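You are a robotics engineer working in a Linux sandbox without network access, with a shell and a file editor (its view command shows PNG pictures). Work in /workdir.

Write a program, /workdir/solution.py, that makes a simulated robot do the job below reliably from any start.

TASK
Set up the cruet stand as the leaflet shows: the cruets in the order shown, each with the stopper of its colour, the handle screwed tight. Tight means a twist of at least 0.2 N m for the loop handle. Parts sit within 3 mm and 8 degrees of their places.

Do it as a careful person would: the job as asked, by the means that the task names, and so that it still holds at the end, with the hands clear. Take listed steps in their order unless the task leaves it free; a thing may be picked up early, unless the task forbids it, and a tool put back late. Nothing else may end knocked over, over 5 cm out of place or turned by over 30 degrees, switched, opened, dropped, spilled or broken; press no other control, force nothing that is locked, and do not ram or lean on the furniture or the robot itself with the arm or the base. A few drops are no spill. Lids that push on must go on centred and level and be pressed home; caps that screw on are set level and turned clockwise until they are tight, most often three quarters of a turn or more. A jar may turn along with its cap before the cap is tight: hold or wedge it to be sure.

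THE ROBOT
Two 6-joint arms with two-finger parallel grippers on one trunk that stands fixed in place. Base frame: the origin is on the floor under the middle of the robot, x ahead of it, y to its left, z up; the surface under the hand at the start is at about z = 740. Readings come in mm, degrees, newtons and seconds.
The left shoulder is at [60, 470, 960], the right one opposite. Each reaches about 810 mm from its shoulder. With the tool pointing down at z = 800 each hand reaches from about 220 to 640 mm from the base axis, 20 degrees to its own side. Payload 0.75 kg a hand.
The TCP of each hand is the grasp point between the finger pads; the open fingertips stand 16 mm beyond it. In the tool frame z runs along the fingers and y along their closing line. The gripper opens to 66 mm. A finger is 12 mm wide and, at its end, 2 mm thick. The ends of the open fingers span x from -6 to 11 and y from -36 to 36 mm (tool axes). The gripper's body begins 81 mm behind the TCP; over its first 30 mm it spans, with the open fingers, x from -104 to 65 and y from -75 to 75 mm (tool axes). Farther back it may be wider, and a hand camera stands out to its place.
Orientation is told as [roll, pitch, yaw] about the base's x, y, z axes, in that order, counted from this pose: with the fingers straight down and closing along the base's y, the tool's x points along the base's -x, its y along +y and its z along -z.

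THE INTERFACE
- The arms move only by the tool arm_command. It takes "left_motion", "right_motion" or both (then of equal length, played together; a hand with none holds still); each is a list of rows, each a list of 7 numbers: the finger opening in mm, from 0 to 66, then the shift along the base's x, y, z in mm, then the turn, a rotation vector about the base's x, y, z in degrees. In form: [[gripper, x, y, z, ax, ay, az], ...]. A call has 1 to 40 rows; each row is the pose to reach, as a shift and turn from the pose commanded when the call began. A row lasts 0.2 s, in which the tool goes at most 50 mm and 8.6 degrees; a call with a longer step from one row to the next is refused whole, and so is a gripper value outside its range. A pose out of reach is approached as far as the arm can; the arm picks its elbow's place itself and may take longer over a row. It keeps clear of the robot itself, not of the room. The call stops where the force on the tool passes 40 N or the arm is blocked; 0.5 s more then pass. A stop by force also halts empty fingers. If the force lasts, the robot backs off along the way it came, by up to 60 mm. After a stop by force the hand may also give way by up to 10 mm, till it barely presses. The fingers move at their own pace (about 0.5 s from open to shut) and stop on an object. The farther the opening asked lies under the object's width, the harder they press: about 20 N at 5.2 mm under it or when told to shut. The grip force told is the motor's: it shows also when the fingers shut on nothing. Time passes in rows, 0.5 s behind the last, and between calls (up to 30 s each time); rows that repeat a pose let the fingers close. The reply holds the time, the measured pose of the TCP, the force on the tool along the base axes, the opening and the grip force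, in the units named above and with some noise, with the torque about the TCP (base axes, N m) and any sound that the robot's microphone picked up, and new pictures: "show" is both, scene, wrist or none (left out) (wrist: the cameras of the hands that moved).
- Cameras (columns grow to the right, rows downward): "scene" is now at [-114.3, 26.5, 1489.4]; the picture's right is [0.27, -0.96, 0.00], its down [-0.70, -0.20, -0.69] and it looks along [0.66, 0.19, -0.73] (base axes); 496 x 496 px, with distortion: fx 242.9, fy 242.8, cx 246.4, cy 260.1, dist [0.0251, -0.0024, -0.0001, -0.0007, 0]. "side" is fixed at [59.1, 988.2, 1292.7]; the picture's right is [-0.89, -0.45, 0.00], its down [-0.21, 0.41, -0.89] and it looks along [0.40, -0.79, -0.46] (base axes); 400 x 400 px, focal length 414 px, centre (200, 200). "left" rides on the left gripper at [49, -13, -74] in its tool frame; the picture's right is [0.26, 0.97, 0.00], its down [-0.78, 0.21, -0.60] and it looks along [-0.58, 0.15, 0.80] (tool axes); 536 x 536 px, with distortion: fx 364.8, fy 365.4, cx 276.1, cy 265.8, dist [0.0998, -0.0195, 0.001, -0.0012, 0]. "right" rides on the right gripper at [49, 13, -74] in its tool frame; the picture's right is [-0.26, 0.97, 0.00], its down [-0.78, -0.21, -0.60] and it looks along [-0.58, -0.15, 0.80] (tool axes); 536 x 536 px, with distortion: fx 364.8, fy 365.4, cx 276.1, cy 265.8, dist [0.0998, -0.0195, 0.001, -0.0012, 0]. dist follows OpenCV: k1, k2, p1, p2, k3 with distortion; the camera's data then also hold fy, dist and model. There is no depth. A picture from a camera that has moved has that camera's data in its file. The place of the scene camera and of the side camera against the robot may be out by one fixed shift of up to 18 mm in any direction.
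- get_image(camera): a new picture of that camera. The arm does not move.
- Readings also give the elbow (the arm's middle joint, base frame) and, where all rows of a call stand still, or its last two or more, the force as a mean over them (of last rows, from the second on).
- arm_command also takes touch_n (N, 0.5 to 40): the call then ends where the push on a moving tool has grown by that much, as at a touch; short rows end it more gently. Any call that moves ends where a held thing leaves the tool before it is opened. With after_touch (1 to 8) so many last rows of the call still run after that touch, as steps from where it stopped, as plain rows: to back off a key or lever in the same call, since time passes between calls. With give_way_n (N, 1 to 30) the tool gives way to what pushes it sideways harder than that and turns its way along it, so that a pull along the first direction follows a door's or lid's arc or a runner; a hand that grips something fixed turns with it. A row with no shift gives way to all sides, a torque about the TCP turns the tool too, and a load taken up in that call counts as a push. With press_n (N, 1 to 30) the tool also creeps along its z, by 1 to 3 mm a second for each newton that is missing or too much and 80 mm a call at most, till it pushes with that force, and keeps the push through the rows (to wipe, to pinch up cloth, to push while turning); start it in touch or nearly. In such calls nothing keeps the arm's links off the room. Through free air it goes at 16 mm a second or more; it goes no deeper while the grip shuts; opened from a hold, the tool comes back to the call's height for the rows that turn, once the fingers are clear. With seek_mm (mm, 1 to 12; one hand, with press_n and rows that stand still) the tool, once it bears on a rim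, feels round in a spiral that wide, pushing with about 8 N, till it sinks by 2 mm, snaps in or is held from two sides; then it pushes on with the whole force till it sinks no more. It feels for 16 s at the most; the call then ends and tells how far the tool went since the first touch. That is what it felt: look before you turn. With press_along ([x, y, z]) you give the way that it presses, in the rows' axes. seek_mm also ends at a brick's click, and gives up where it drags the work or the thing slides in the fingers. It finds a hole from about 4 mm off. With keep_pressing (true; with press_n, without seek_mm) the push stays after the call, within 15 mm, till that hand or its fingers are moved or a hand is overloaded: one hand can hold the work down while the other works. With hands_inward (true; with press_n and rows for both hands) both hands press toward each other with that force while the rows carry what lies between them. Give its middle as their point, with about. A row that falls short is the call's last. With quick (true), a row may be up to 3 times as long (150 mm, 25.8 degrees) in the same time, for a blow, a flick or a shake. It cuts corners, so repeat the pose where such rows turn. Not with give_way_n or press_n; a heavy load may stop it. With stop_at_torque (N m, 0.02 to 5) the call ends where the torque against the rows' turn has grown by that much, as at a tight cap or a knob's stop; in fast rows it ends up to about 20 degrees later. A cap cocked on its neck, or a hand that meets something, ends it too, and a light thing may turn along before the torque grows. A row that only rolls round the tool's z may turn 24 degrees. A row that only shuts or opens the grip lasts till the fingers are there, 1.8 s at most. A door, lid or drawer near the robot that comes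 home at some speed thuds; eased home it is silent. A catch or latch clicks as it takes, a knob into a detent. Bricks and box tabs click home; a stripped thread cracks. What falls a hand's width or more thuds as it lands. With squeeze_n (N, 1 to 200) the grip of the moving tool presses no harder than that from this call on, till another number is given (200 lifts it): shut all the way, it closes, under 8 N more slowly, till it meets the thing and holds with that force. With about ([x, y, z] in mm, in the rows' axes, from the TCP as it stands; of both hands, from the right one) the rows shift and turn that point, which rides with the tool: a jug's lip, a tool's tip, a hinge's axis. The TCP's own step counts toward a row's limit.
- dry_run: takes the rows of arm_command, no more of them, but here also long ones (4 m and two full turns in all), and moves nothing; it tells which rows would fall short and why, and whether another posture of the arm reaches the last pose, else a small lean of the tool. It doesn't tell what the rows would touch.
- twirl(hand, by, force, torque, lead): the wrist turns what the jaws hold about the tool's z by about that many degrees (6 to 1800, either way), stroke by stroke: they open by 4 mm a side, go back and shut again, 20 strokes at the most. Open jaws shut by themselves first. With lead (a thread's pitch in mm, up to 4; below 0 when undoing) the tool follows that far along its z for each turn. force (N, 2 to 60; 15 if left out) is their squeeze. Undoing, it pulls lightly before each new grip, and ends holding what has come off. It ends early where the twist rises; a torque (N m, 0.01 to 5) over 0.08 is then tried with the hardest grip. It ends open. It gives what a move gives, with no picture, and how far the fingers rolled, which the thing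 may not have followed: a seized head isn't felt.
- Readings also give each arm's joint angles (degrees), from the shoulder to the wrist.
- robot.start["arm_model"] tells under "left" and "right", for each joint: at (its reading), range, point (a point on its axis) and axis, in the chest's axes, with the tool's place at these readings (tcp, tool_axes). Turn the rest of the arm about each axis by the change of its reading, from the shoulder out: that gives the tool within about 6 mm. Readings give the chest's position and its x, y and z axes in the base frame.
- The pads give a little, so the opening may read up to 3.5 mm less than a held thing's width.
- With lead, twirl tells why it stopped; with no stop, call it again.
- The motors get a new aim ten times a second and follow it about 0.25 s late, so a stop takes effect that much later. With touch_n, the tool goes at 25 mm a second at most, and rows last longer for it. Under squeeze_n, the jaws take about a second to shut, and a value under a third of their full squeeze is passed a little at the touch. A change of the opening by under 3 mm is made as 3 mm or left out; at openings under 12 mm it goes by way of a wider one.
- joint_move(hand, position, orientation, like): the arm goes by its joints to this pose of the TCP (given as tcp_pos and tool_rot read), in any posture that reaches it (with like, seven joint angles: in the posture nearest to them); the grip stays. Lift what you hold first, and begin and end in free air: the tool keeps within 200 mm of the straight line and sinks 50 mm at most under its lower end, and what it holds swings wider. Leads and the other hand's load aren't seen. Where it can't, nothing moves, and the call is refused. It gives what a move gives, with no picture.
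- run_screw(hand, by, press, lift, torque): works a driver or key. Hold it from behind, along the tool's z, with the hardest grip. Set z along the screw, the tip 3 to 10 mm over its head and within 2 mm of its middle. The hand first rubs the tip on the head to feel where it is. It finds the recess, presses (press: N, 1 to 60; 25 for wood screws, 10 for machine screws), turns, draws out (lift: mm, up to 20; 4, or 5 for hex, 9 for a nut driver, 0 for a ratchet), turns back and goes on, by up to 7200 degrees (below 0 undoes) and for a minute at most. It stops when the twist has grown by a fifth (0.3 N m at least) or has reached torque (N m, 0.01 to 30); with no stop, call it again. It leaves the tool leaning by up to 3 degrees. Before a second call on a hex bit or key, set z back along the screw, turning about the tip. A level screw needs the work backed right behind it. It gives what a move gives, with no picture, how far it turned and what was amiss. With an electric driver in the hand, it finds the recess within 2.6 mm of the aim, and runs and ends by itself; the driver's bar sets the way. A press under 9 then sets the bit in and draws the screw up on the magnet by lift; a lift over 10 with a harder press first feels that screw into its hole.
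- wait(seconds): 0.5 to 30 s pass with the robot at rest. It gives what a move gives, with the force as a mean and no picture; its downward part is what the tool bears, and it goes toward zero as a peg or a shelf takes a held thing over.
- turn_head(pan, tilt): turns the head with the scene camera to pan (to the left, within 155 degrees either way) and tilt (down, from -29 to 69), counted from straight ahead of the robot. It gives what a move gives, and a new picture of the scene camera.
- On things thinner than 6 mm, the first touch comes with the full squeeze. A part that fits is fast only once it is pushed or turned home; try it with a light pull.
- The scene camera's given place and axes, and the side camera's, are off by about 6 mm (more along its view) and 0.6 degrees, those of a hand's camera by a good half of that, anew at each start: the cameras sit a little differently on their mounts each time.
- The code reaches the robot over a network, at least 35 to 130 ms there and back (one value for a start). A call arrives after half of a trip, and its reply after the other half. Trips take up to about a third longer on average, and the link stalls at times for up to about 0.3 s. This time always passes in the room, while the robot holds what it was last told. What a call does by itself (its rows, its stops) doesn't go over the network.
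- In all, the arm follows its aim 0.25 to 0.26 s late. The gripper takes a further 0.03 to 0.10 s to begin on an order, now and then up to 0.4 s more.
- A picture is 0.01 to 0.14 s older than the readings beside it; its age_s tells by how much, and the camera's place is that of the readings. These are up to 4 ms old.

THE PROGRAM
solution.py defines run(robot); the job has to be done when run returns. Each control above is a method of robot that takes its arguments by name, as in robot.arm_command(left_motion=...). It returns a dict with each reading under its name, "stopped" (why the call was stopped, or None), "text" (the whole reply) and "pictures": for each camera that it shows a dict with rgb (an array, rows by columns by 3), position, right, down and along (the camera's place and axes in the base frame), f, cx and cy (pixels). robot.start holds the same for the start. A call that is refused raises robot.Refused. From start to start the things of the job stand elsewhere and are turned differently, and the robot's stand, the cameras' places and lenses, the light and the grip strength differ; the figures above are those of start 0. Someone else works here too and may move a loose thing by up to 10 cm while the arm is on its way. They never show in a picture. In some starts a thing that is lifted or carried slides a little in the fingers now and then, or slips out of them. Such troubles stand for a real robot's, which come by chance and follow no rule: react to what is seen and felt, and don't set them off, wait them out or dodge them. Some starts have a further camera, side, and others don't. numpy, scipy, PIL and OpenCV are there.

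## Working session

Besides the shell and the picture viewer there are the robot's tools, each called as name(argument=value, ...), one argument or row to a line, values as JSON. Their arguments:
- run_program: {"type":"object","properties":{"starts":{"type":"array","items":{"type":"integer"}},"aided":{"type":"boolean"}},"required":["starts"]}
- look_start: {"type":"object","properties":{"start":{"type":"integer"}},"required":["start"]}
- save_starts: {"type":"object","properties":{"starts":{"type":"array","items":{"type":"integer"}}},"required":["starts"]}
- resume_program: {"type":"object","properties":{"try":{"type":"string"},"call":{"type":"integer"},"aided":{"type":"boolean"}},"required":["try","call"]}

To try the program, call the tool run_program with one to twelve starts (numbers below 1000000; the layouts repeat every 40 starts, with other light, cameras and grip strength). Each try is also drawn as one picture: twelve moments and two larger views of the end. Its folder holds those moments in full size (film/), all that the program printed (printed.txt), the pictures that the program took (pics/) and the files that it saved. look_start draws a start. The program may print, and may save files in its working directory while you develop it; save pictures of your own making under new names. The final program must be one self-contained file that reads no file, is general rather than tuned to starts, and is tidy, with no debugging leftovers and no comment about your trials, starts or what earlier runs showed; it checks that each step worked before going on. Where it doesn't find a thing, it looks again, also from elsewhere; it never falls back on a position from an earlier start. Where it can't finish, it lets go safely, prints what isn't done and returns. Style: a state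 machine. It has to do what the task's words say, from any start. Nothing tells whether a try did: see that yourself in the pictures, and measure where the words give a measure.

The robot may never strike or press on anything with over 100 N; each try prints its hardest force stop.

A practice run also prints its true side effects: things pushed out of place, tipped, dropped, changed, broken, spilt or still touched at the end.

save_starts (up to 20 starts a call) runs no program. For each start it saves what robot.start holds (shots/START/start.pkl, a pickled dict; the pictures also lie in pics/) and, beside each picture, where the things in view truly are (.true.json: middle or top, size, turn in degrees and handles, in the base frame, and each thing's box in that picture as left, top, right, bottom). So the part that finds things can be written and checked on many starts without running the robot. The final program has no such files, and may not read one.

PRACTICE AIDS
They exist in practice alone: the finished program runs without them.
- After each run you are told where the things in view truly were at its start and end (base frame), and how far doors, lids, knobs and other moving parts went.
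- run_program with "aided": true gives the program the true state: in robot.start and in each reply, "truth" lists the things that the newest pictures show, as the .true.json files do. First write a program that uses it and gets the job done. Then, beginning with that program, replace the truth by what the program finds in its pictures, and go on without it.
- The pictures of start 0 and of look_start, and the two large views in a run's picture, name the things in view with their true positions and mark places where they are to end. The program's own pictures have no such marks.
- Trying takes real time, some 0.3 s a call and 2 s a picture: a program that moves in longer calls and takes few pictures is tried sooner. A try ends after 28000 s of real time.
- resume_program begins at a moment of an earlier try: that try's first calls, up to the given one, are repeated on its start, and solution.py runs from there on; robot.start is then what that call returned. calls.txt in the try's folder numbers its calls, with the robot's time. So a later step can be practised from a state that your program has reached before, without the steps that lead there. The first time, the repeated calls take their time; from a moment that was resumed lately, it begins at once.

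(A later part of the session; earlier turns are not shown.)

```bash
cd /workdir && cat src/e_arm.py src/f_world.py src/i_plan.py
```

```text
# ---------------------------------------------------------------- moving an arm

REVERSAL = np.array([0.05, 0.1, 1.0, 0.03, 0.03, 0.03])  # over so many degrees a joint's friction turns round


class Setback(Exception):
    """A step did not work out; the job looks again and goes on."""


class Arm:
    """One arm. Its joints read wrong by an offset, and by a small part that holds only near one posture."""

    def __init__(self, robot, side):
        self.robot, self.side, self.chain = robot, side, Chain(side)
        self.read(robot.start)
        self.offset, self.local, self.anchor = np.zeros(6), np.zeros(6), self.reading
        self.relax()
        self.opening, self.held = 66.0, None
        self.mount, self.mount_match = find_mount(robot.start["pictures"][side], self.pose, self.width)

    def read(self, reply):
        turn = Rotation.from_euler("xyz", reply[self.side + "_tool_rot"], degrees=True).as_matrix()
        coarse = np.array(reply[self.side + "_joint angles"])[[0, 1, 3, 4, 5, 6]]
        fine = self.chain.inverse(Pose(reply[self.side + "_tcp_pos"], turn @ TOOL_DOWN), coarse)
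        self.reading = coarse if fine is None or abs(fine - coarse).max() > 0.5 else fine
        self.reply, self.width = reply, reply[self.side + "_gripper_width"]
        self.force, self.moment = np.array(reply[self.side + "_force"]), np.array(reply[self.side + "_moment"])

    def memory(self, reading):
        return np.exp(-abs(reading - self.anchor).max() / 30)

    def corrected(self, reading):
        return reading + self.offset + self.local * self.memory(reading)

    @property
    def angles(self):
        return self.corrected(self.reading)

    @property
    def pose(self):
        return self.chain.forward(self.angles)

    @property
    def wound(self):
        """How far the last joint is turned clockwise."""
        return self.chain.sign * self.angles[5]

    def lead(self, angles, way):
        """By how much the commands lead the joints against friction and weight; way is 1 forward, -1 backward."""
        points, _, pose = self.chain.links(angles)
        masses = np.array([points[2], points[3], points[3] + 110 * pose.axis]) - points[0]
        weight = masses @ direction(self.chain.sign * angles[0]) @ [0.5, 0.4, 1.0]
        backward = np.array([-0.15, -0.3 - 0.0026 * weight, -0.62, -0.2, -0.34, -0.08])
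        forward = np.array([0.15, -0.1, 0.03, 0.17, 0.24, 0.16])
        return (forward + backward + way * (forward - backward)) / 2

    def follow(self, path, **options):
        """Plays true joint angles, a row each. Tells why it was stopped, if it was."""
        error, previous, surplus = self.angles - self.reading, self.angles, self.surplus
        poses = [self.chain.forward(self.command)]
        for angles in path:
            step, previous = angles - previous, angles
            way = np.clip(self.way + step / REVERSAL, -1, 1)
            self.way, surplus = way, surplus * np.exp(-abs(step) / 8) * (way * self.way >= 0)
            self.command = angles - error + self.lead(angles, self.way) + surplus
            last, pose = poses[-1], self.chain.forward(self.command)
            parts = int(max(norm(pose.p - last.p) / 48, norm(rotvec(pose.R @ last.R.T)) / 8.3)) + 1
            poses += [last.toward(pose, part / parts) for part in range(1, parts + 1)]
        for first in range(0, len(poses) - 1, 40):
            rows = [[float(v) for v in (self.opening, *(pose.p - poses[first].p), *rotvec(pose.R @ poses[first].R.T))]
                    for pose in poses[first + 1:first + 41]]
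            try:
                self.read(self.robot.arm_command(**{self.side + "_motion": rows}, **options))
            except self.robot.Refused as refusal:
                raise Setback("a move was refused: %s" % refusal) from refusal
            if self.reply["stopped"]:
                break
        self.surplus = np.clip(self.command - self.reading - self.lead(self.angles, self.way), -2, 2)
        stopped = self.reply["stopped"]
        if stopped or "press_n" in options:
            self.relax()
        return stopped

    def solve(self, pose, near=None):
        angles = self.chain.inverse(pose, self.angles if near is None else near)
        if angles is None:
            raise Setback("a pose is out of reach")
        return angles

    def line(self, target, step):
        """Joint angles along the straight way to a pose, slowing toward its end."""
        start, path = self.pose, [self.angles]
        count = int(max(norm(target.p - start.p) / step, norm(rotvec(target.R @ start.R.T)) / 6)) + 2
        for share in 1 - (1 - np.arange(1, count + 1) / count) ** 1.5:
            path.append(self.solve(start.toward(target, share), path[-1]))
        return path[1:]

    def run(self, path):
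        stopped = self.follow(path)
        if stopped:
            raise Setback("the %s arm was stopped: %s" % (self.side, stopped))
        if norm(self.chain.forward(path[-1]).p - self.pose.p) > 30:
            self.relax()
            raise Setback("the %s arm did not get there" % self.side)

    def go(self, target, step=25):
        self.run(self.line(target, step))

    def arc(self, goal, bulge=np.zeros(3)):
        """Joint angles on the way to these, all joints in step, with the middle shifted by bulge. None out of reach."""
        start, path = self.angles, []
        count = int(max((norm(self.chain.forward(goal).p - self.pose.p) + 2 * norm(bulge)) / 32, abs(goal - start).max() / 5.5)) + 3
        for phase in np.pi * np.arange(1, count + 1) / count:
            angles = start + (goal - start) * (1 - np.cos(phase)) / 2
            if bulge.any():
                angles = self.chain.inverse(self.chain.forward(angles).shifted(bulge * np.sin(phase)), angles)
                if angles is None or angles[4] < 12 or (angles < JOINT_LOW + 4).any() or (angles > JOINT_HIGH - 4).any():
                    return None
            path.append(angles)
        return path

    def roll(self, angle, step):
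        """Joint angles that turn the tool clockwise about its own axis by the last joint alone."""
        shares = np.linspace(0, 1, int(abs(angle) / step) + 1)[1:]
        return [self.angles + [0, 0, 0, 0, 0, self.chain.sign * angle * share] for share in shares]

    def carrying(self, point, shift, level=False):
        """Joint angles that shift a point of the tool by the large joints alone, since the wrist sticks and slips.

        A level shift leaves the height free and spares the shoulder, which has the most play."""
        angles, goal = self.angles, self.pose(point) + shift
        joints, ways = ([0, 2], [0, 1]) if level else ([0, 1, 2], [0, 1, 2])
        for _ in range(3):
            points, axes, pose = self.chain.links(angles)
            rates = np.radians(np.cross(axes, pose(point) - points))[np.ix_(joints, ways)]
            angles[joints] += np.linalg.solve(rates @ rates.T + 0.01 * np.eye(len(joints)), rates @ (goal - pose(point))[ways])
        return angles

    def sinking(self, point, depth):
        """Joint angles that lower a point of the tool with the wrist at rest, so that it can't stray while the shoulder sticks."""
        return [self.carrying(point, -way * UP) for way in np.linspace(0, depth, 7)[1:]]

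    def settle(self, target, point=(0, 0, 0), within=0.6, height_within=2.5, leeway=0.0, tries=8):
        """Works a point of the tool to where it is when the tool has the target pose, always coming from above.

        Each time it has sunk too far, it starts again from higher up, and may end higher by leeway."""
        for _ in range(2):
            if norm(rotvec(target.R @ self.pose.R.T)) > 1.5:
                self.run([self.solve(target)] * 2)
        sunk = 0
        for _ in range(tries):
            miss = target(point) - self.pose(point)
            if miss[2] > height_within:
                self.run([self.carrying(point, miss + min(12 + 7 * sunk, 26) * UP)] * 2)
                miss, sunk = target(point) - self.pose(point), sunk + 1
            level = -height_within - sunk * leeway < miss[2] < height_within
            if level and norm(miss[:2]) < within:
                break
            share = 0.8 if self.way[1] > 0 else 0.45  # a shoulder that turns round runs on by some millimetres
            self.run([self.carrying(point, miss * [1, 1, share], level)] * 2)

    def relax(self):
        """Sets the command to where the arm is, so that it neither pushes nor springs."""
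        position, turn, like = (self.reply[self.side + key] for key in ("_tcp_pos", "_tool_rot", "_joint angles"))
        self.command, self.way, self.surplus = self.reading, np.zeros(6), np.zeros(6)
        with contextlib.suppress(self.robot.Refused):
            self.read(self.robot.joint_move(hand=self.side, position=position, orientation=turn, like=like))

    def set_opening(self, opening, **options):
        self.opening = opening
        self.follow([self.angles] * 3, **options)

    def take_picture(self):
        stopped = self.follow([self.angles], show="wrist")
        return Shot(self, (self.robot.get_image(camera=self.side) if stopped else self.reply)["pictures"][self.side])


class Shot(View):
    """A picture of a hand's camera. Its pose follows what is learnt of the arm's errors, also later on."""

    def __init__(self, arm, picture):
        super().__init__(picture)
        self.arm, self.reading, self.width = arm, arm.reading, arm.width
        self.tints, self.verdicts, self.shows_stand = None, {}, False
        self.locate()

    def locate(self):
        self.angles = self.arm.corrected(self.reading)
        self.tool = self.arm.chain.forward(self.angles)
        self.pose = self.tool @ self.arm.mount


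# ---------------------------------------------------------------- what is known of the things and the arms' errors

JOINT_OFFSETS = np.array([0.8, 0.8, 0.9, 2.5, 1.3, 1.5])
LOCAL_ERRORS = np.array([0.12, 0.2, 0.2, 0.25, 0.25, 0.3])


class Thing:
    """A part of the set. It has a pose while it is known to rest somewhere, and a grip while a hand holds it."""

    def __init__(self, kind, colour=None):
        self.kind, self.colour, self.shape = kind, colour, SHAPES[kind]
        self.name = "%s %s" % (colour, kind) if colour else kind
        self.pose = self.grip = None
        self.seated, self.false_places, self.failed_holds = False, [], collections.Counter()

    @property
    def middle(self):
        return self.pose(self.shape.middle)


class World:
    """A Kalman filter over the poses of the things and the joint errors of both arms."""

    def __init__(self, arms, things):
        self.arms, self.things = arms, things
        self.block = {arm: np.arange(12) + 12 * k for k, arm in enumerate(arms)}
        self.block.update({thing: np.arange(6) + 12 * len(arms) + 6 * k for k, thing in enumerate(things)})
        self.covariance = np.diag(np.r_[np.tile(np.r_[JOINT_OFFSETS, LOCAL_ERRORS], len(arms)), np.ones(6 * len(things))] ** 2)

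    def put(self, thing, pose, covariance):
        block = self.block[thing]
        self.covariance[block], self.covariance[:, block] = 0, 0
        self.covariance[np.ix_(block, block)] = covariance
        thing.pose = pose

    def loosen(self, things, shift, turn, height=0.0):
        """These things may have slid together over the table."""
        rates = np.zeros((len(self.covariance), 3))
        for thing in things:
            x, y, _ = np.radians(turn) * (thing.middle - things[0].pose.p)
            rates[self.block[thing][[0, 1, 5]]] = [[shift, 0, -y], [0, shift, x], [0, 0, turn]]
            self.covariance[self.block[thing][2], self.block[thing][2]] += height ** 2
        self.covariance += rates @ rates.T

    def enter(self, shot):
        """Turns to a picture: what was learnt of the arm's local error elsewhere fades."""
        arm = shot.arm
        block, kept = self.block[arm][6:], arm.memory(shot.reading)
        self.covariance[block] *= kept
        self.covariance[:, block] *= kept
        self.covariance[block, block] += (1 - kept ** 2) * LOCAL_ERRORS ** 2
        arm.local, arm.anchor = arm.local * kept, shot.reading
        shot.locate()

    def rates(self, shot, thing):
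        """How each error moves the thing as the camera sees it."""
        points, axes, _ = shot.arm.chain.links(shot.angles)
        joints = np.r_[np.radians(np.cross(axes, thing.middle - points)).T, axes.T]
        rates = np.zeros((6, len(self.covariance)))
        rates[:, self.block[shot.arm]], rates[:, self.block[thing]] = np.tile(-joints, 2), np.eye(6)
        return rates

    def doubt(self, shot, thing):
        rates = self.rates(shot, thing)
        return rates @ self.covariance @ rates.T + spread(0.5, 0.5)

    def learn(self, shot, thing, sighting):
        """Takes a sighting in, unless it is at odds with what is known."""
        sight = sighting.pose(thing.shape.middle) - shot.pose.p
        noise = np.linalg.inv(sighting.information + np.linalg.inv(spread(30, 30)))
        miss = pose_change(thing.pose, sighting.pose, thing.shape) + noise @ sighting.pull
        noise += spread(0.15 + 0.001 * norm(sight), 0.5)
        noise[:3, :3] += np.outer(sight, sight) * (0.008 + 0.4 / thing.shape.area ** 0.5 * norm(sight) / 200) ** 2
        rates = self.rates(shot, thing)
        weight = np.linalg.inv(rates @ self.covariance @ rates.T + noise)
        if miss @ weight @ miss > 30:
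            return False
        gain = self.covariance @ rates.T @ weight
        change = gain @ miss
        self.covariance -= gain @ rates @ self.covariance
        self.covariance = (self.covariance + self.covariance.T) / 2
        for arm in self.arms:
            arm.offset, arm.local = arm.offset + change[self.block[arm][:6]], arm.local + change[self.block[arm][6:]]
        for each in self.things:
            if each.pose:
                each.pose = changed_pose(each.pose, change[self.block[each]], each.shape)
        shot.locate()
        return True

    def blockers(self, shot, *apart):
        """The fingers and all things, but for those named, as (shape, pose) pairs."""
        placed = [(thing.shape, thing.pose) for thing in self.things if thing.pose and thing not in apart]
        held = [(thing.shape, shot.tool @ thing.grip) for thing in [shot.arm.held] if thing and thing not in apart]
        return [(make_fingers(shot.width, 0.6), shot.tool)] + held + placed

    def sight(self, shot, thing):
        """Fits a thing near where it is thought to be."""
        doubt, blockers = self.doubt(shot, thing), self.blockers(shot, thing)
        pose = shot.slide(thing.shape, thing.pose, 3 * np.sqrt(np.linalg.eigvalsh(doubt[:3, :3])[-1]), blockers)
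        return shot.fit(thing.shape, thing.pose, doubt, blockers, pose)


# ---------------------------------------------------------------- planning grasps and ways

LIFT = 105.0
BODY_FRONT, BODY_TOP = 172.0, 890.0
STOP_COST, SKEW_COST, FAILURE_COST = 6.0, 4.0, 2.5


def lattice(first, second, first_z, second_z):
    """Points on the faces of a block between two rectangles (x0, x1, y0, y1) at two heights."""
    points = []
    for share in np.linspace(0, 1, int(abs(first_z - second_z) / 9) + 2):
        x0, x1, y0, y1 = np.array(first) + share * (np.array(second) - first)
        xs, ys = np.linspace(x0, x1, int((x1 - x0) / 9) + 2), np.linspace(y0, y1, int((y1 - y0) / 9) + 2)
        points += [(x, y, first_z + share * (second_z - first_z)) for x in xs for y in ys
                   if share == 0 or x in (x0, x1) or y in (y0, y1)]
    return np.array(points)


@functools.cache
def hand_points(opening):
    """The outside of the hand in the tool's frame."""
    finger = np.r_[lattice((-1, 9, 0, 2), (-24, 24, 5, 27), 16, -45), lattice((-24, 24, 5, 40), (-24, 24, 5, 40), -45, -81)]
    finger = finger + [0, opening / 2, 0]
    rail = lattice((-27, 27, -78, 78), (-27, 27, -78, 78), -78, -111)
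    camera = lattice((24, 66, -35, 35), (24, 78, -35, 35), -69, -120)
    housing = lattice((-113, -24, -30, 30), (-113, -24, -30, 30), -99, -135)
    wrist = lattice((-45, 45, -45, 45), (-45, 45, -45, 45), -170, -245)[::5]
    return np.r_[finger, finger * [1, -1, 1], rail, camera, housing, wrist]


class Grasp:
    """A way to hold a part: the pads close on its axis at a height, the fingers pitched away from that axis.

    In the part's frame, pose is the tool's before the fingers close, and hold is the tool's after that."""

    def __init__(self, height, depth, width, opening, pitch, seats=True, across=False):
        self.height, self.width, self.opening, self.pitch, self.skew, self.aligns = height, width, opening, pitch, 0, True
        self.seating_cost = abs(pitch - 10) / 25 if seats else np.inf
        R = tool_axes(90 * across, pitch)
        self.pose = self.hold = Pose(UP * height - R @ [0 if across else 3.4, 0, depth], R)

    def askew(self, kind, skew):
        """Turns the grasp about the vertical for a lying part. All but a stopper swing into line as the fingers close."""
        self.skew, self.aligns, self.seating_cost = skew, kind != "stopper", np.inf
        self.pose = self.pose.turned(rot(skew * rot_axis(1, -LYING[kind][0] * np.sign(self.pitch)) @ UP), UP * self.height)
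        self.hold = self.hold if self.aligns else self.pose
        return self

    def fits(self, width):
        return width > self.width / 2 and abs(width - self.width) < (15 if self.skew else 3)


GRASPS = {
    "stand": [Grasp(30 + pitch / 20, 8, 20.6, 44, pitch) for pitch in (0, 20, 35, 48)],
    "frame": [Grasp(13 + pitch / 10, 7, 23.2, 38, pitch, seats=pitch < 30) for pitch in (0, 15, 25, 40)],
    "cruet": [Grasp(78.5, 12.5, 19.7, 42, pitch) for pitch in (8, 20, 30, 40, 48, -20, -48)]
    + [Grasp(40, 8, 37, 60, pitch, seats=False) for pitch in (90, -90, 120, -120)]
    + [Grasp(78.5, 11, 19.7, 34, pitch, seats=False) for pitch in (90, -90)]
    + [Grasp(35, 8, 37, 66, pitch).askew("cruet", skew) for pitch in (50, -50, 130, -130) for skew in (25, -25)],
    "stopper": [Grasp(26, 10, 19.2, 40, pitch) for pitch in (15, 28, 38, 46, -20, -36, 60, -60, 76, -76)]
    + [Grasp(26, 11, 19.2, 32, pitch, seats=False) for pitch in (90, -90, 110, -110, 125)]
    + [Grasp(9, 13, 10.6, 26, pitch, seats=False) for pitch in (90, -90, 115)]
    + [Grasp(26, 10, 28, opening, pitch).askew("stopper", side * skew) for pitch in (32, -32, 120, -120)
       for skew, opening in ((30, 44), (60, 62)) for side in (1, -1)]
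    + [Grasp(21, 10, 35, 60, pitch).askew("stopper", skew) for pitch in (76, 55, -55, 32, -32) for skew in (90, -90)],
    "handle": [Grasp(LOOP_CENTRE, 8, 5.2, 30, 0, across=True)]
    + [Grasp(42, 10, 11.5, 36, pitch, seats=False) for pitch in (96, -96, 72, -72, 120, -120, -138)]
    + [Grasp(42, 10, 11.5, 62, pitch, seats=False) for pitch in (52, -51, 60)]
    + [Grasp(30, 10.5, 13, 66, pitch).askew("handle", skew) for pitch in (52, -51, 140, -140) for skew in (25, -25)]
    + [Grasp(26, 10.5, 13, 66, pitch).askew("handle", skew) for pitch in (130, -130, 140) for skew in (42, -42)]}
ANY_SPIN = range(0, 360, 15)


def spun(pose, spin):
    """A resting pose, set level unless it plainly leans, and turned about the thing's own axis."""
    lean = angle_between(pose.axis, UP)
    if is_lying(pose):
        pose = Pose(pose.p, rot_axis(2, heading(pose.axis)) @ rot_axis(1, lean))
    return (upright(pose) if lean < 6 else pose) @ Pose(R=rot_axis(2, spin))


def spins(kind, pose):
    """The turns about its own axis that make no difference to how a resting thing can be grasped."""
    if is_lying(pose) or kind == "handle":
        return (0, 180)
    return (0, 90, 180, 270) if kind == "frame" else ANY_SPIN


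def seat_spins(kind):
    return (0, 90, 180, 270) if kind == "frame" else ANY_SPIN


def posture_cost(q):
    """How awkward a posture is: near a limit, or with the wrist straight or wound up."""
    if q is None or (q < JOINT_LOW + [12, 5, 22, 12, 125, 12]).any() or (q > JOINT_HIGH - [12, 3, 7, 12, 8, 12]).any():
        return np.inf
    return max(45 - q[4], 0) / 25 + max(q[1] - 63, 0) / 2 + (q[3] / 110) ** 2 + (q[5] / 170) ** 4


def stretch_cost(q):
    """The straighter the elbow, the less exactly the hand comes to rest."""
    return (0.13 / np.sin(np.radians(q[2] - 11.3) / 2) ** 2) ** 2


class Terrain:
    """How high everything stands that a hand has to keep clear of."""

    def __init__(self, scene, apart=(), more=()):
        bodies = [(thing.shape, thing.pose) for thing in scene.things if thing.pose and thing not in apart]
        self.heights = np.max([scene.clutter, scene.leaflets]
                              + [relief(*body) for body in bodies + list(more)], axis=0).astype(np.float32)
        self.tight, self.roomy = self.grown(scene.margin), self.grown(16)
        self.free = ndimage.distance_transform_edt(np.pad(scene.on_table & (self.heights == 0), 1))[1:-1, 1:-1] * CELL

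    def grown(self, margin):
        kernel = cv2.getStructuringElement(cv2.MORPH_ELLIPSE, (int(2 * margin / CELL) + 1,) * 2)
        heights = cv2.dilate(self.heights, kernel)
        return TABLE + heights + margin * (heights > 0)

    def strikes(self, points):
        heights = self.heights[cells(points)]
        return (points[:, 2] < TABLE + heights - 3)[heights > 0].sum() > 2

    def crowding(self, points, touch=np.inf):
        """Nothing with room to spare, and more the nearer the points come to something."""
        where = cells(points)
        if (points[:, 2] < self.tight[where]).any() or ((points[:, 0] < BODY_FRONT) & (points[:, 2] < BODY_TOP)).any():
            return touch
        return np.count_nonzero(points[:, 2] < self.roomy[where]) ** 0.5 / 4

    def tool_cost(self, arm, tool, opening):
        """The cost of coming straight down to a tool pose."""
        low = arm.chain.inverse(tool)
        cost = posture_cost(low)
        if cost < np.inf:
            cost += stretch_cost(low) + self.crowding(tool(hand_points(opening)))
        if cost < np.inf:
            high = arm.chain.inverse(tool.raised(LIFT))
            cost += posture_cost(high) / 2 if high is not None and abs(high - low).max() < 60 else np.inf
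        return cost

    def best_spin(self, arm, grip, opening, pose, options):
        """The least cost, and its spin, of having a thing at a pose with the tool at grip in the thing's frame."""
        return min((self.tool_cost(arm, spun(pose, spin) @ grip, opening), spin) for spin in options)

    def spots(self, radius, count=12):
        """Roomy places on the table, the nearest to its middle first."""
        worth = np.minimum(self.free - radius, 35) - np.linalg.norm(MAP[..., :2] - [420, 100], axis=2) / 12
        worth[self.free < radius + 10] = -np.inf
        spots = []
        while len(spots) < count and worth.max() > -np.inf:
            spots.append(MAP[np.unravel_index(worth.argmax(), worth.shape)])
            worth[np.linalg.norm(MAP - spots[-1], axis=2) < 70] = -np.inf
        return spots


class Move:
    """One pick and place. Without a destination, the thing goes to its seat."""

    def __init__(self, thing, arm, grasp, spin, destination, cost):
        self.thing, self.arm, self.grasp, self.spin, self.destination, self.cost = thing, arm, grasp, spin, destination, cost
        self.tries, self.origin, self.stop, self.false_stops = 0, None, None, []

    def tool(self):
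        return spun(self.thing.pose, self.spin) @ self.grasp.pose


def waysides(kind, terrain):
    """Poses in which a thing may be put down on its way."""
    stances = {"frame": [(yaw, False) for yaw in (0, 30, 60)],
               "handle": [(yaw, False) for yaw in (0, 45, 90, 135)]}.get(kind, [(0, False)])
    stances += [(yaw, True) for yaw in range(0, 360, 40) if kind in LYING]
    radius = {"frame": 70, "handle": 45, "cruet": 35, "stopper": 20}[kind]
    return [resting(kind, spot, yaw, lying) for spot in terrain.spots(radius) for yaw, lying in stances]


def plan_move(thing, seat, terrain, arms, aside=None):
    """The first move on the cheapest way to the seat, which may lead over a few stops on the table.

    With aside, a terrain, the thing is only to be put out of the way, at a stop that is free there."""
    picks = {(arm, grasp): terrain.best_spin(arm, grasp.pose, grasp.opening, thing.pose, spins(thing.kind, thing.pose))
             for arm in arms for grasp in GRASPS[thing.kind] if is_lying(thing.pose) or not grasp.skew}
    holds = [(arm, grasp) for (arm, grasp), (cost, _) in picks.items() if cost < np.inf or not grasp.skew]
    askew = np.array([bool(grasp.skew) for _, grasp in holds])

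    def costs(pose, options):
        return np.array([(aside or terrain).best_spin(arm, grasp.hold, grasp.opening, pose, options)[0]
                         if is_lying(pose) or not grasp.skew else np.inf for arm, grasp in holds])

    first = np.array([picks[hold][0] + FAILURE_COST * thing.failed_holds[hold] for hold in holds]) + SKEW_COST * askew
    onward = 2 * costs(seat, seat_spins(thing.kind)) + [grasp.seating_cost for _, grasp in holds]
    destinations = [None] * len(holds)
    if first.min() < np.inf and (aside or (first + onward).min() > STOP_COST + 2):
        stops = waysides(thing.kind, aside or terrain)
        table = np.reshape([costs(stop, spins(thing.kind, stop)) for stop in stops], (-1, len(holds)))
        for leg in range(3 if stops else 0):
            by_stop = table + (table + onward)[:, ~askew].min(1, keepdims=True) + STOP_COST
            for k in np.flatnonzero((by_stop.min(0) < onward) | bool(aside and leg == 2)):
                onward[k], destinations[k] = by_stop[:, k].min(), stops[by_stop[:, k].argmin()]
    k = np.argmin(first + onward)
    if (first + onward)[k] < np.inf and not (aside and destinations[k] is None):
        return Move(thing, *holds[k], picks[holds[k]][1], destinations[k], first[k] + onward[k])
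    return None


def plan_stop(move, terrain):
    """The tool pose that rests a held thing on the table: at its planned stop, or at another, or where it was taken."""
    thing, grip, planned = move.thing, move.thing.grip.inverse(), move.destination
    options = [(grip, waysides(thing.kind, terrain))]
    if planned and terrain.free[cells(planned(thing.shape.middle))] > 20:
        options = [(grip, [planned]), (move.grasp.hold, [planned] * is_lying(planned))] + options
    for hold, stops in options:
        tools = [(spun(stop, spin) @ hold, 3 * is_lying(stop)) for stop in stops for spin in spins(thing.kind, stop)]
        costs = [terrain.tool_cost(move.arm, tool, move.grasp.opening) + extra
                 if all(norm(tool.p - place) > 50 for place in move.false_stops) else np.inf for tool, extra in tools]
        if min(costs, default=np.inf) < np.inf:
            return tools[np.argmin(costs)][0]
    return move.origin


def plan_turn(handle, terrain, arms):
    """The best hold on the loop of a handle that is on the stud."""
    grasp = GRASPS["handle"][0]
    holds = [(*terrain.best_spin(arm, grasp.pose, grasp.opening, handle.pose, (0, 180)), arm) for arm in arms]
    cost, spin, arm = min(holds, key=lambda hold: hold[0])
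    return Move(handle, arm, grasp, spin, None, cost) if cost < np.inf else None


STAND_RADIUS = 74.0


def screwing_cost(arm, place, terrain):
    """The cost of a half turn of the handle on a stand at this place."""
    grasp, ahead = GRASPS["handle"][0], heading(place - arm.chain.shoulder)
    tools = [Pose(place * [1, 1, 0] + UP * (TABLE + HANDLE_SEAT), rot_axis(2, ahead - turn)) @ grasp.pose
             for turn in (0, 45, 90, 135, 180)]
    return max(terrain.tool_cost(arm, tool, grasp.opening) for tool in tools)


def slide_ways(stand, scene, arm):
    """Straight ways for the stand to places where it can be worked on, the best first, with what lies in each."""
    fixed, start, ways = Terrain(scene, scene.parts), stand.pose.p, []
    others = [(thing, MAP[relief(thing.shape, thing.pose) > 0, :2]) for thing in scene.parts if thing.pose and thing is not stand]
    for length, bearing in itertools.product(range(30, 241, 15), range(0, 360, 10)):
        way = start + np.linspace(0, length, 12)[:, None] * direction(bearing)
        room = fixed.free[cells(way)]
        if room.min() < min(room[0] - CELL, STAND_RADIUS + 10) or room[-1] < STAND_RADIUS + 10:
            continue
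        cost = 2 * screwing_cost(arm, way[-1], fixed) + length / 80
        if cost < np.inf:
            gaps = {thing: cdist(way[2:, :2], footprint).min() - STAND_RADIUS for thing, footprint in others}
            blocking = [thing for thing, gap in gaps.items() if gap < 10]
            near = min([gap for gap in gaps.values() if gap >= 10] + [room[2:].min() - STAND_RADIUS, 30])
            ways.append((cost + 6 * len(blocking) + (30 - near) / 10, way, blocking))
    return sorted(ways, key=lambda each: each[0])


def plan_slide(stand, way, terrain, arms):
    """The stand is too heavy to lift: the best hold for sliding it along a way."""
    def cost(arm, grasp, spin):
        tools = [Pose(point, spun(stand.pose, spin).R) @ grasp.pose for point in way[[0, 4, 8, -1]]]
        worst = max(terrain.tool_cost(arm, tool, grasp.opening) for tool in tools)
        return worst + grasp.pitch / 25 + FAILURE_COST * stand.failed_holds[arm, grasp]

    moves = [Move(stand, *hold, Pose(way[-1], stand.pose.R), cost(*hold))
             for hold in itertools.product(arms, GRASPS["stand"], ANY_SPIN)]
    return min((move for move in moves if move.cost < np.inf), key=lambda move: move.cost, default=None)
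```

```bash
cd /workdir && cat src/g_find.py src/h_scene.py
```

```text
# ---------------------------------------------------------------- finding things anywhere in a picture

TINTS = {"blue": (-0.32, 0.37), "yellow": (0.11, -0.65), "green": (-0.38, -0.19), "pink": (0.41, 0.06)}
LYING = {"cruet": (90.0, 18.6), "stopper": (83.0, 7.5), "handle": (96.0, 13.8)}  # lean of the axis, height of the foot


def resting(kind, place, yaw, lying=False):
    """The pose of a thing on the table with its middle over place; lying, its top points along yaw."""
    lean, height = LYING[kind] if lying else (0.0, 0.0)
    R = rot_axis(2, yaw) @ rot_axis(1, lean)
    return Pose([*(place[:2] - R[:2] @ SHAPES[kind].middle), TABLE + height], R)


def is_lying(pose):
    return bool(pose.axis[2] < 0.7)


def at_rest(kind, pose):
    """The pose on the table that is nearest to this one."""
    lying = is_lying(pose)
    return resting(kind, pose(SHAPES[kind].middle), heading(pose.axis if lying else pose.R[:, 0]), lying)


def upright(pose):
    return Pose(pose.p, rot_axis(2, heading(pose.R[:, 0])))


def resting_doubt(kind, pose, shift, turn):
    """The covariance of a pose on the table. A lying stopper may rest on its belly or tip over onto its peg."""
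    lean = 2.5 if is_lying(pose) else 0.3
    tipping = np.r_[0, 0, 0, np.cross(UP, pose.axis)] * (6 if kind == "stopper" else 0)
    return spread([shift, shift, lean], [lean, lean, turn]) + np.outer(tipping, tipping)


def table_grid(step, low=(200, -560), high=(800, 700), height=0.0):
    x, y = np.meshgrid(np.arange(low[0], high[0], step), np.arange(low[1], high[1], step), indexing="ij")
    return np.stack([x, y, np.full(x.shape, TABLE + height)], -1)


def log_colours(view):
    """Each pixel's red and blue against its green, and its brightness, as logarithms."""
    red, green, blue = np.moveaxis(np.log(cv2.GaussianBlur(view.smooth, (0, 0), 1.0) + 6), 2, 0)
    return np.dstack([red - green, blue - green, (red + green + blue) / 3])


def table_colour(view, blockers):
    points = table_grid(8, (350, -400), (580, 400)).reshape(-1, 3)
    return np.median(view.sample(log_colours(view), view.project(points[view.clear(points, blockers)])[None])[0], axis=0)


def colour_mask(view, tints, colour):
    way = unit(TINTS[colour])
    along, across = tints[..., :2] @ way, abs(tints[..., :2] @ [way[1], -way[0]])
    mask = (along > 0.55 * norm(TINTS[colour])) & (across < 0.35 * along + 0.03) & (view.smooth.min(2) < 200)
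    return cv2.morphologyEx(mask.astype(np.uint8), cv2.MORPH_CLOSE, np.ones((5, 5), np.uint8))


def centroid(mask):
    moments = cv2.moments(mask.view(np.uint8))
    return np.array([moments["m10"], moments["m01"]]) / max(moments["m00"], 1)


def find_coloured(view, kind, mask, blockers, wall):
    """Poses, standing or lying, in which a cruet or stopper covers blobs of the mask, each with its overlap."""
    shape, found = SHAPES[kind], []
    open_view = ~view.silhouette(blockers)
    count, labels, stats, centres = cv2.connectedComponentsWithStats(mask & open_view)
    for label in range(1, count):
        middle = view.on_level(centres[label], TABLE + 20)[0]
        scale = view.focal[0] / norm(middle - view.pose.p)
        on_bench = 180 < middle[0] < wall + 2 * shape.middle[2] and -560 < middle[1] < 700
        if not (on_bench and 0.15 < stats[label, 4] / scale ** 2 / shape.area < 2):
            continue
        fits = []
        for lying, yaw in [(False, 0)] + [(True, yaw) for yaw in range(0, 360, 30)]:
            pose, blob = resting(kind, middle, yaw, lying), labels == label
            for _ in range(3):
                cover = view.silhouette([(shape, pose)]) & open_view
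                for other in np.flatnonzero(np.bincount(labels[cover], minlength=count) > stats[:, 4] / 2):
                    blob |= labels == other
                overlap = np.count_nonzero(cover & blob) / np.count_nonzero(cover | blob)
                goal, now = view.on_level([centroid(blob), centroid(cover)], pose(shape.middle)[2])
                pose = pose.shifted(goal - now)
            fits.append((overlap, pose))
        found += [fits[0]] + sorted(fits[1:], key=lambda fit: -fit[0])[:2]
    return [(overlap, pose) for overlap, pose in found if overlap > 0.5 and pose.p[0] < wall]


def find_by_edges(view, kind, blockers, wall, step=1.5):
    """Poses on the table in which the edges of a flat part, seen from above, agree with the picture's."""
    shape, level, found = SHAPES[kind], {"stand": DISC_TOP, "block": BLOCK_HEIGHT}.get(kind, RING_HEIGHT), []
    grid = table_grid(step, high=(wall, 700), height=level)
    pixels = view.project(grid)
    shown = view.inside(pixels) & (view.sample(np.float32(view.silhouette(blockers)), pixels) == 0)
    if not shown.any():
        return []
    box = ndimage.find_objects(shown.astype(int))[0]
    grid, pixels, shown = grid[box], pixels[box], shown[box]
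    maps = [view.scores(pixels, (view.project(grid + direction(22.5 * k)) - pixels)[..., ::-1] * [1, -1]) * shown
            for k in range(8)]
    reach = int(110 / step)
    maps = np.pad([cv2.GaussianBlur(each, (0, 0), 0.8) for each in maps], ((0, 0), (reach, reach), (reach, reach)))
    stances = {"stand": [(0, False)], "frame": [(yaw, False) for yaw in range(0, 90, 6)],
               "block": [(yaw, False) for yaw in range(0, 180, 3)],
               "handle": [(yaw, True) for yaw in range(0, 360, 10)] + [(yaw, False) for yaw in range(0, 180, 20)]}
    for yaw, lying in stances[kind]:
        pose = resting(kind, np.zeros(2), yaw, lying)
        points, tangents, drawn = shape.edges(pose.inverse()(UP * 1e4))
        low = np.flatnonzero(drawn & (abs(pose(points)[:, 2] - TABLE - level) < 6))[::2]
        total = np.zeros(shown.shape, np.float32)
        for point, tangent in zip(pose(points[low]), tangents[low] @ pose.R.T):
            x, y = np.round(point[:2] / step).astype(int) + reach
            total += maps[round(heading(tangent) / 22.5) % 8, x:x + len(total), y:y + len(total[0])]
        best = np.unravel_index(total.argmax(), total.shape)
        found.append((total[best] / (len(low) + 30), pose.shifted(grid[best] * [1, 1, 0])))
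    return sorted(found, key=lambda fit: -fit[0])[:3]


def find_plan_view(masks):
    """The centres, by colour, of four like dots at the corners of a square: the leaflet's view from above."""
    dots = []
    for mask in masks.values():
        _, labels, stats, centres = cv2.connectedComponentsWithStats(ndimage.binary_fill_holes(mask).view(np.uint8))
        dots.append([(centre, area) for centre, (_, _, width, height, area) in zip(centres[1:], stats[1:])
                     if area > 60 and area > 0.6 * width * height and 0.5 < width / height < 2])
    best, least = None, 0.25
    for four in itertools.product(*dots):
        centres, areas = (np.array(column, float) for column in zip(*four))
        order = np.argsort([heading(centre) for centre in centres - centres.mean(0)])
        a, b, c, d = centres[order]
        side = np.sqrt(abs(np.linalg.det([a - c, b - d])) / 2) + 1e-6
        fault = norm(a - b + c - d) / side + np.log(areas).std() / 3 + abs(np.sqrt(areas.mean()) / side - 0.52)
        if fault < least:
            best, least = {list(masks)[k]: centres[k] for k in order}, fault
    return best


CELL = 4.0
MAP = table_grid(CELL)


def cells(points):
    """Indices into a map of the table."""
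    index = np.clip(np.round((points[..., :2] - MAP[0, 0, :2]) / CELL).astype(int), 0, np.array(MAP.shape[:2]) - 1)
    return index[..., 0], index[..., 1]


def relief(shape, pose):
    """A map of how high the shape stands over the table."""
    heights = np.zeros(MAP.shape[:2], np.float32)
    for piece in sorted((pose(piece) for piece in shape.pieces), key=lambda piece: piece[:, 2].max()):
        outline = cv2.convexHull(np.stack(cells(piece)[::-1], 1).astype(np.int32))
        cv2.fillConvexPoly(heights, outline, float(piece[:, 2].max() - TABLE))
    return heights


# ---------------------------------------------------------------- keeping track of the scene

LEAST_SCORE = {"stand": 0.62, "frame": 0.7, "handle": 0.55, "cruet": 1.0, "stopper": 0.85, "block": 0.7}


class Scene(World):
    """Finds the things in pictures and follows them from picture to picture."""

    def __init__(self, arms, things):
        super().__init__(arms, things)
        self.table_colour, self.order, self.wall = {}, None, 800.0
        self.parts = [thing for thing in things if thing.kind != "block"]
        self.stand, self.load = next(thing for thing in things if thing.kind == "stand"), {}
        self.leaflets = self.clutter = self.on_table = None
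        self.margin, self.lost, self.dice = 4.0, False, np.random.default_rng(0)

    def note(self, *words):
        pass

    def tints(self, shot):
        """The picture's colours against those of the table."""
        if shot.tints is None:
            shot.tints = log_colours(shot) - self.table_colour[shot.arm]
        return shot.tints

    def coloured(self, shot, thing, pose):
        """The share of a thing's outline that is filled with its colour."""
        cover = shot.silhouette([(thing.shape, pose)])
        if thing.kind == "cruet":
            cover &= ~shot.silhouette(self.blockers(shot, thing)[:1])
        return colour_mask(shot, self.tints(shot), thing.colour)[cover].sum() / max(cover.sum(), 1)

    def follow(self, shot, thing):
        """Sights a thing where it is thought to be. True if it is there, False if not, None if it can't be told."""
        if shot.contour(thing.shape, thing.pose, self.blockers(shot, thing))[3] < 0.3:
            return None
        sighting = self.sight(shot, thing)
        colour = self.coloured(shot, thing, sighting.pose) if thing.colour else 0.33
        there = sighting.match > max(0.3 * (1 - colour), 0.1)
        thing.last = (sighting.match, sighting.share, there, pose_change(thing.pose, sighting.pose, thing.shape))
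        if there and self.learn(shot, thing, sighting):
            return True
        return False if sighting.share > (0.7 if sighting.match > 0.12 else 0.5) else None

    def follow_held(self, shot):
        """Sees how the held thing sits in the fingers, for it may slide and turn there. False if that can't be made out."""
        thing, tool = shot.arm.held, shot.tool
        expected, blockers = tool @ thing.grip, self.blockers(shot, thing)
        pads, (x, y, z) = tool([0, 0, 9]), tool.R.T
        ways = np.array([np.r_[2 * x, 0, 0, 0], np.r_[2 * z, 0, 0, 0], np.r_[0, 0, 0, 3 * expected.axis],
                         3 * np.r_[np.radians(np.cross(y, expected(thing.shape.middle) - pads)), y]])
        doubt = ways.T @ ways + spread(0.5, 1.0)

        def worth(sighting):
            moved = sighting.pose @ expected.inverse()
            return sighting.match - 0.006 * norm(moved(pads) - pads) - 0.003 * abs(rotvec(moved.R) @ y)

        best = other = shot.fit(thing.shape, expected, doubt, blockers)
        if best.match < 0.52 and best.share > 0.3:
            for count, scatter in ((110, (2.2, 2.2, 1.2, 3.5)), (40, (1.2, 1.2, 1, 1.5)), (20, (0.7, 0.7, 0.7, 0.7))):
                changes = self.dice.normal(0, scatter, (count, 4)) @ ways
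                guesses = [changed_pose(other.pose, change, thing.shape) for change in changes]
                other = max([other] + [shot.fit(thing.shape, guess, doubt, blockers) for guess in guesses], key=worth)
            best = other if worth(other) > worth(best) + 0.05 else best
        self.note("held", thing, best.match, best.share, pose_change(expected, best.pose, thing.shape))
        made_out = best.match > (0.2 if norm(pose_change(expected, best.pose, thing.shape)) < 6 else 0.28)
        if made_out:
            thing.grip = tool.inverse() @ best.pose
        return made_out or best.share < 0.3

    def likeliest(self, shot, thing, poses):
        blockers = self.blockers(shot, thing)
        return max(poses, key=lambda pose: shot.fit(thing.shape, pose, spread(1.5, 1.5), blockers,
                                                    shot.slide(thing.shape, pose, 4, blockers)).match)

    def candidates(self, shot, thing, load):
        shape, blockers = SHAPES[thing.kind], self.blockers(shot, thing, *load)
        if thing.colour:
            rough = find_coloured(shot, thing.kind, colour_mask(shot, self.tints(shot), thing.colour), blockers, self.wall)
        else:
            rough = find_by_edges(shot, thing.kind, blockers, self.wall)
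        if load:
            shape = Shape([Placed(each.shape, pose) for each, pose in load.items()], shape.middle[2])
            rough = [(score, pose.turned(rot_axis(2, yaw))) for score, pose in rough for yaw in range(-30, 31, 10)]
        for score, pose in rough:
            doubt = resting_doubt(thing.kind, pose, 10, 10) + spread([0, 0, 5], [1.5, 1.5, 0])
            sighting = shot.fit(shape, pose, doubt, blockers)
            score = (score + sighting.match) * min(1, 0.5 + 0.6 * sighting.share) - 0.06 * bool(thing.colour and is_lying(pose))
            score += 0.15 * (bool(load) - sum(norm(pose(thing.shape.middle) - place) < 25 for place in thing.false_places))
            yield score, pose, sighting, shot

    def rest(self, thing, pose, shift, turn):
        self.put(thing, pose, resting_doubt(thing.kind, pose, shift, turn))

    def find(self, thing, shots):
        """Looks for a thing all over these pictures; for the stand, together with what was on it."""
        load = self.load if thing is self.stand and len(self.load) > 1 else {}
        for shot in shots:
            shot.locate()
        found = [each for shot in shots for each in self.candidates(shot, thing, load) if each[0] > LEAST_SCORE[thing.kind]]
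        found = max(found, key=lambda each: each[0], default=None)
        self.note("find", thing, found and (found[0], found[1].p, is_lying(found[1])))
        if found:
            _, pose, sighting, first = found
            thing.shape, thing.seated = thing.shape if load else SHAPES[thing.kind], False
            self.rest(thing, pose, 30, 20)
            self.enter(first)
            self.learn(first, thing, sighting)
            base = thing.pose
            for each, place in load.items():
                self.rest(each, base @ place, 1, 1)
            self.loosen(list(load), 4, 4)
            for shot in shots:
                if shot is not first:
                    self.enter(shot)
                    self.follow(shot, thing)
        return bool(found)

    def check_stance(self, shot, thing):
        """From close by it is plain whether a loose thing stands, lies or leans on something, and which way."""
        kind, shape, blockers, rivals = thing.kind, thing.shape, self.blockers(shot, thing), []
        for pose, leaning in self.stances(shot, thing):
            loose = spread([0, 0, 5], [5, 5, 0]) * leaning
            doubt = resting_doubt(kind, pose, 6, 10) + spread([0, 0, 1.5], [1.5, 1.5, 0]) + loose
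            sighting = shot.fit(shape, pose, doubt, blockers, shot.slide(shape, pose, 6, blockers))
            rivals.append((sighting.match - 0.04 * leaning, sighting, pose, loose))
        match, sighting, pose, loose = max(rivals, key=lambda rival: rival[0], default=(0, None, None, None))
        if match > max(self.sight(shot, thing).match + 0.08, 0.3) and sighting.share > 0.45 + 0.15 * bool(thing.colour):
            self.note("stance", thing, sighting.match, angle_between(pose.axis, UP), pose.p)
            self.put(thing, pose, resting_doubt(kind, pose, 30, 20) + loose)
            shot.verdicts[thing] = self.learn(shot, thing, sighting)

    def stances(self, shot, thing):
        """Poses along the line of sight that a thing may have, and whether it leans on a neighbour in each."""
        def on_sight_line(pose):
            middle = pose(thing.shape.middle)
            return pose.shifted(shot.on_level(shot.project(thing.middle), middle[2])[0] - middle)

        if thing.colour:
            for yaw, lying in [(0, False)] + [(yaw, True) for yaw in range(0, 360, 20)]:
                yield on_sight_line(resting(thing.kind, thing.middle, yaw, lying)), False
        footprint = ndimage.binary_dilation(relief(thing.shape, thing.pose) > 0, iterations=2)
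        if any(relief(other.shape, other.pose)[footprint].any() for other in self.things if other.pose and other is not thing):
            points = np.concatenate(thing.shape.pieces)
            for bearing, lean in [(0, 0), *itertools.product(range(0, 360, 45), (10, 20))]:
                pose = at_rest(thing.kind, thing.pose).turned(rot(lean * direction(bearing)))
                yield on_sight_line(pose.raised(TABLE + DISC_TOP * (lean == 0) - pose(points)[:, 2].min())), True

    def check_stand(self, shot):
        """Whether the picture shows the stand, with all that is on it, at its place. If it is plainly gone, it is sought."""
        stand = self.stand
        if not stand.pose or norm(stand.middle - shot.pose.p) > 300:
            return False
        base = Pose(stand.pose.p)
        load = {thing: base.inverse() @ thing.pose for thing in self.assembly()}
        whole = Shape([Placed(thing.shape, pose) for thing, pose in load.items()], stand.shape.middle[2])
        doubt, blockers = self.doubt(shot, stand) + spread([3, 3, 1], [0.5, 0.5, 3]), self.blockers(shot, *load)
        sighting = shot.fit(whole, base, doubt, blockers, shot.slide(whole, base, 10, blockers))
        if sighting.count > 100 and sighting.match < 0.2:
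            self.note("missed all", sighting.match, sighting.count)
            self.load = load
            self.seek(shot, stand)
        return sighting.count > 100 and sighting.match > 0.3

    def seek(self, shot, thing):
        """Finds a thing that is gone from its place elsewhere in the picture, or gives it up as lost."""
        if not self.find(thing, [shot]):
            self.note("lost", thing)
            thing.false_places.append(thing.middle)
            thing.pose, self.lost = None, True

    def observe(self, shot):
        """Brings all that the picture shows up to date."""
        self.enter(shot)
        shot.verdicts = {shot.arm.held: self.follow_held(shot)} if shot.arm.held else {}
        shot.shows_stand = self.check_stand(shot)
        near = [thing for thing in self.things if thing.pose and norm(thing.middle - shot.pose.p) < 380]
        near.sort(key=lambda thing: norm(thing.middle - shot.pose.p) - thing.shape.area ** 0.5)
        shot.verdicts.update({thing: self.follow(shot, thing) for thing in near})
        for thing in near:
            if shot.verdicts[thing] is not False or norm(thing.middle - shot.pose.p) > 300:
                continue
            self.note("missed", thing, thing.last)
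            group = self.assembly() if thing in self.assembly() else []
            self.loosen(group or [thing], 5, 5)
            shot.verdicts[thing] = self.follow(shot, thing)
            if shot.verdicts[thing] is False and not group:
                self.seek(shot, thing)

    def assembly(self):
        """The stand and all that sits on it."""
        return [thing for thing in [self.stand] + [thing for thing in self.parts if thing.seated] if thing.pose]

    def post_yaw(self, shot, stand):
        """How the stand's square post is turned, within a quarter turn."""
        post, blockers = Shape([POST], 52), self.blockers(shot)
        sightings = [shot.fit(post, Pose(stand.pose.p, rot_axis(2, yaw)), spread(0.4, [0.2, 0.2, 5]), blockers, lengths=(3, 2))
                     for yaw in range(0, 90, 10)]
        return heading(max(sightings, key=lambda sighting: sighting.match).pose.R[:, 0])

    def give_post(self, stand, yaw):
        index = self.block[stand][5]
        self.covariance[index], self.covariance[:, index] = 0, 0
        self.covariance[index, index] = 3.0 ** 2
        stand.shape, stand.pose = make_stand(POST), stand.pose.turned(rot_axis(2, yaw - heading(stand.pose.R[:, 0])))

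    def read_leaflet(self, shots):
        """Reads the cruets' colours clockwise from the far left, and the line where the leaflets stand, if it can."""
        orders, places = [], []
        for shot in shots:
            shot.locate()
            open_view = ~shot.silhouette(self.blockers(shot))
            dots = find_plan_view({colour: colour_mask(shot, self.tints(shot), colour) & open_view for colour in TINTS})
            if dots:
                points = shot.on_level(list(dots.values()), TABLE + PLAN_VIEW_HEIGHT)
                first = np.argmax(points[:, 0] + points[:, 1])
                orders.append(tuple(dots)[first:] + tuple(dots)[:first])
                places.append(points.mean(0))
        if orders:
            x, y, _ = np.median(places, axis=0)
            self.order, self.wall = max(orders, key=orders.count), x - PLAN_VIEW_SETBACK
            depth = np.where(MAP[..., 1] > y - 70, 150, 36)  # this leaflet leans back; its neighbours may lean forward
            self.leaflets = LEAFLET_HEIGHT * np.clip((MAP[..., 0] - self.wall) / depth, 0, 1)
        return bool(orders)

    def map_table(self, shots):
        """Where the table is bare, and how high other things stand on it: all that no picture sees through."""
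        levels = np.arange(3, 66, 6)
        voxels = np.stack([table_grid(CELL, height=level) for level in levels])
        through, against = np.zeros(voxels.shape[:3], bool), []
        for shot in shots:
            shot.locate()
            tints = cv2.GaussianBlur(self.tints(shot), (0, 0), 2)
            tinge = ndimage.grey_closing(np.hypot(tints[..., 0], tints[..., 1]) + (tints[..., 2] < -1.2), 9)
            known = cv2.dilate(np.uint8(shot.silhouette(self.blockers(shot))), np.ones((11, 11), np.uint8))
            pixels = shot.project(voxels)
            x, y = np.moveaxis(np.clip(pixels, 0, shot.size - 1).astype(int), -1, 0)
            telling = shot.inside(pixels) & (known[y, x] == 0)
            through |= telling & (tinge[y, x] < 0.05)
            against.append(telling & (tinge[y, x] > 0.16))
        footprints = sum(relief(thing.shape, thing.pose) for thing in self.things if thing.pose) > 0
        labels, _ = ndimage.label(ndimage.binary_opening((through[0] | footprints) & (MAP[..., 0] < self.wall), iterations=3))
        outline = cv2.convexHull(cv2.findNonZero(np.uint8(labels == np.bincount(labels[labels > 0]).argmax())))
        self.on_table = cv2.fillConvexPoly(np.zeros(labels.shape, np.uint8), outline, 1) > 0
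        inland = ndimage.binary_erosion(self.on_table, iterations=2)
        for shot, tinged in zip(shots, against):  # the floor beyond the table's edge is no obstacle
            behind = shot.pose.p + (voxels - shot.pose.p) * (shot.pose.p[2] - TABLE) / (shot.pose.p[2] - voxels[..., 2:])
            tinged &= inland[cells(behind)] | (behind[..., 0] > self.wall - 20)
        solid = np.any(against, axis=0) & ~through & inland
        self.clutter = ndimage.grey_opening(np.cumprod(solid, axis=0).sum(0) * 6.0, 3)
```

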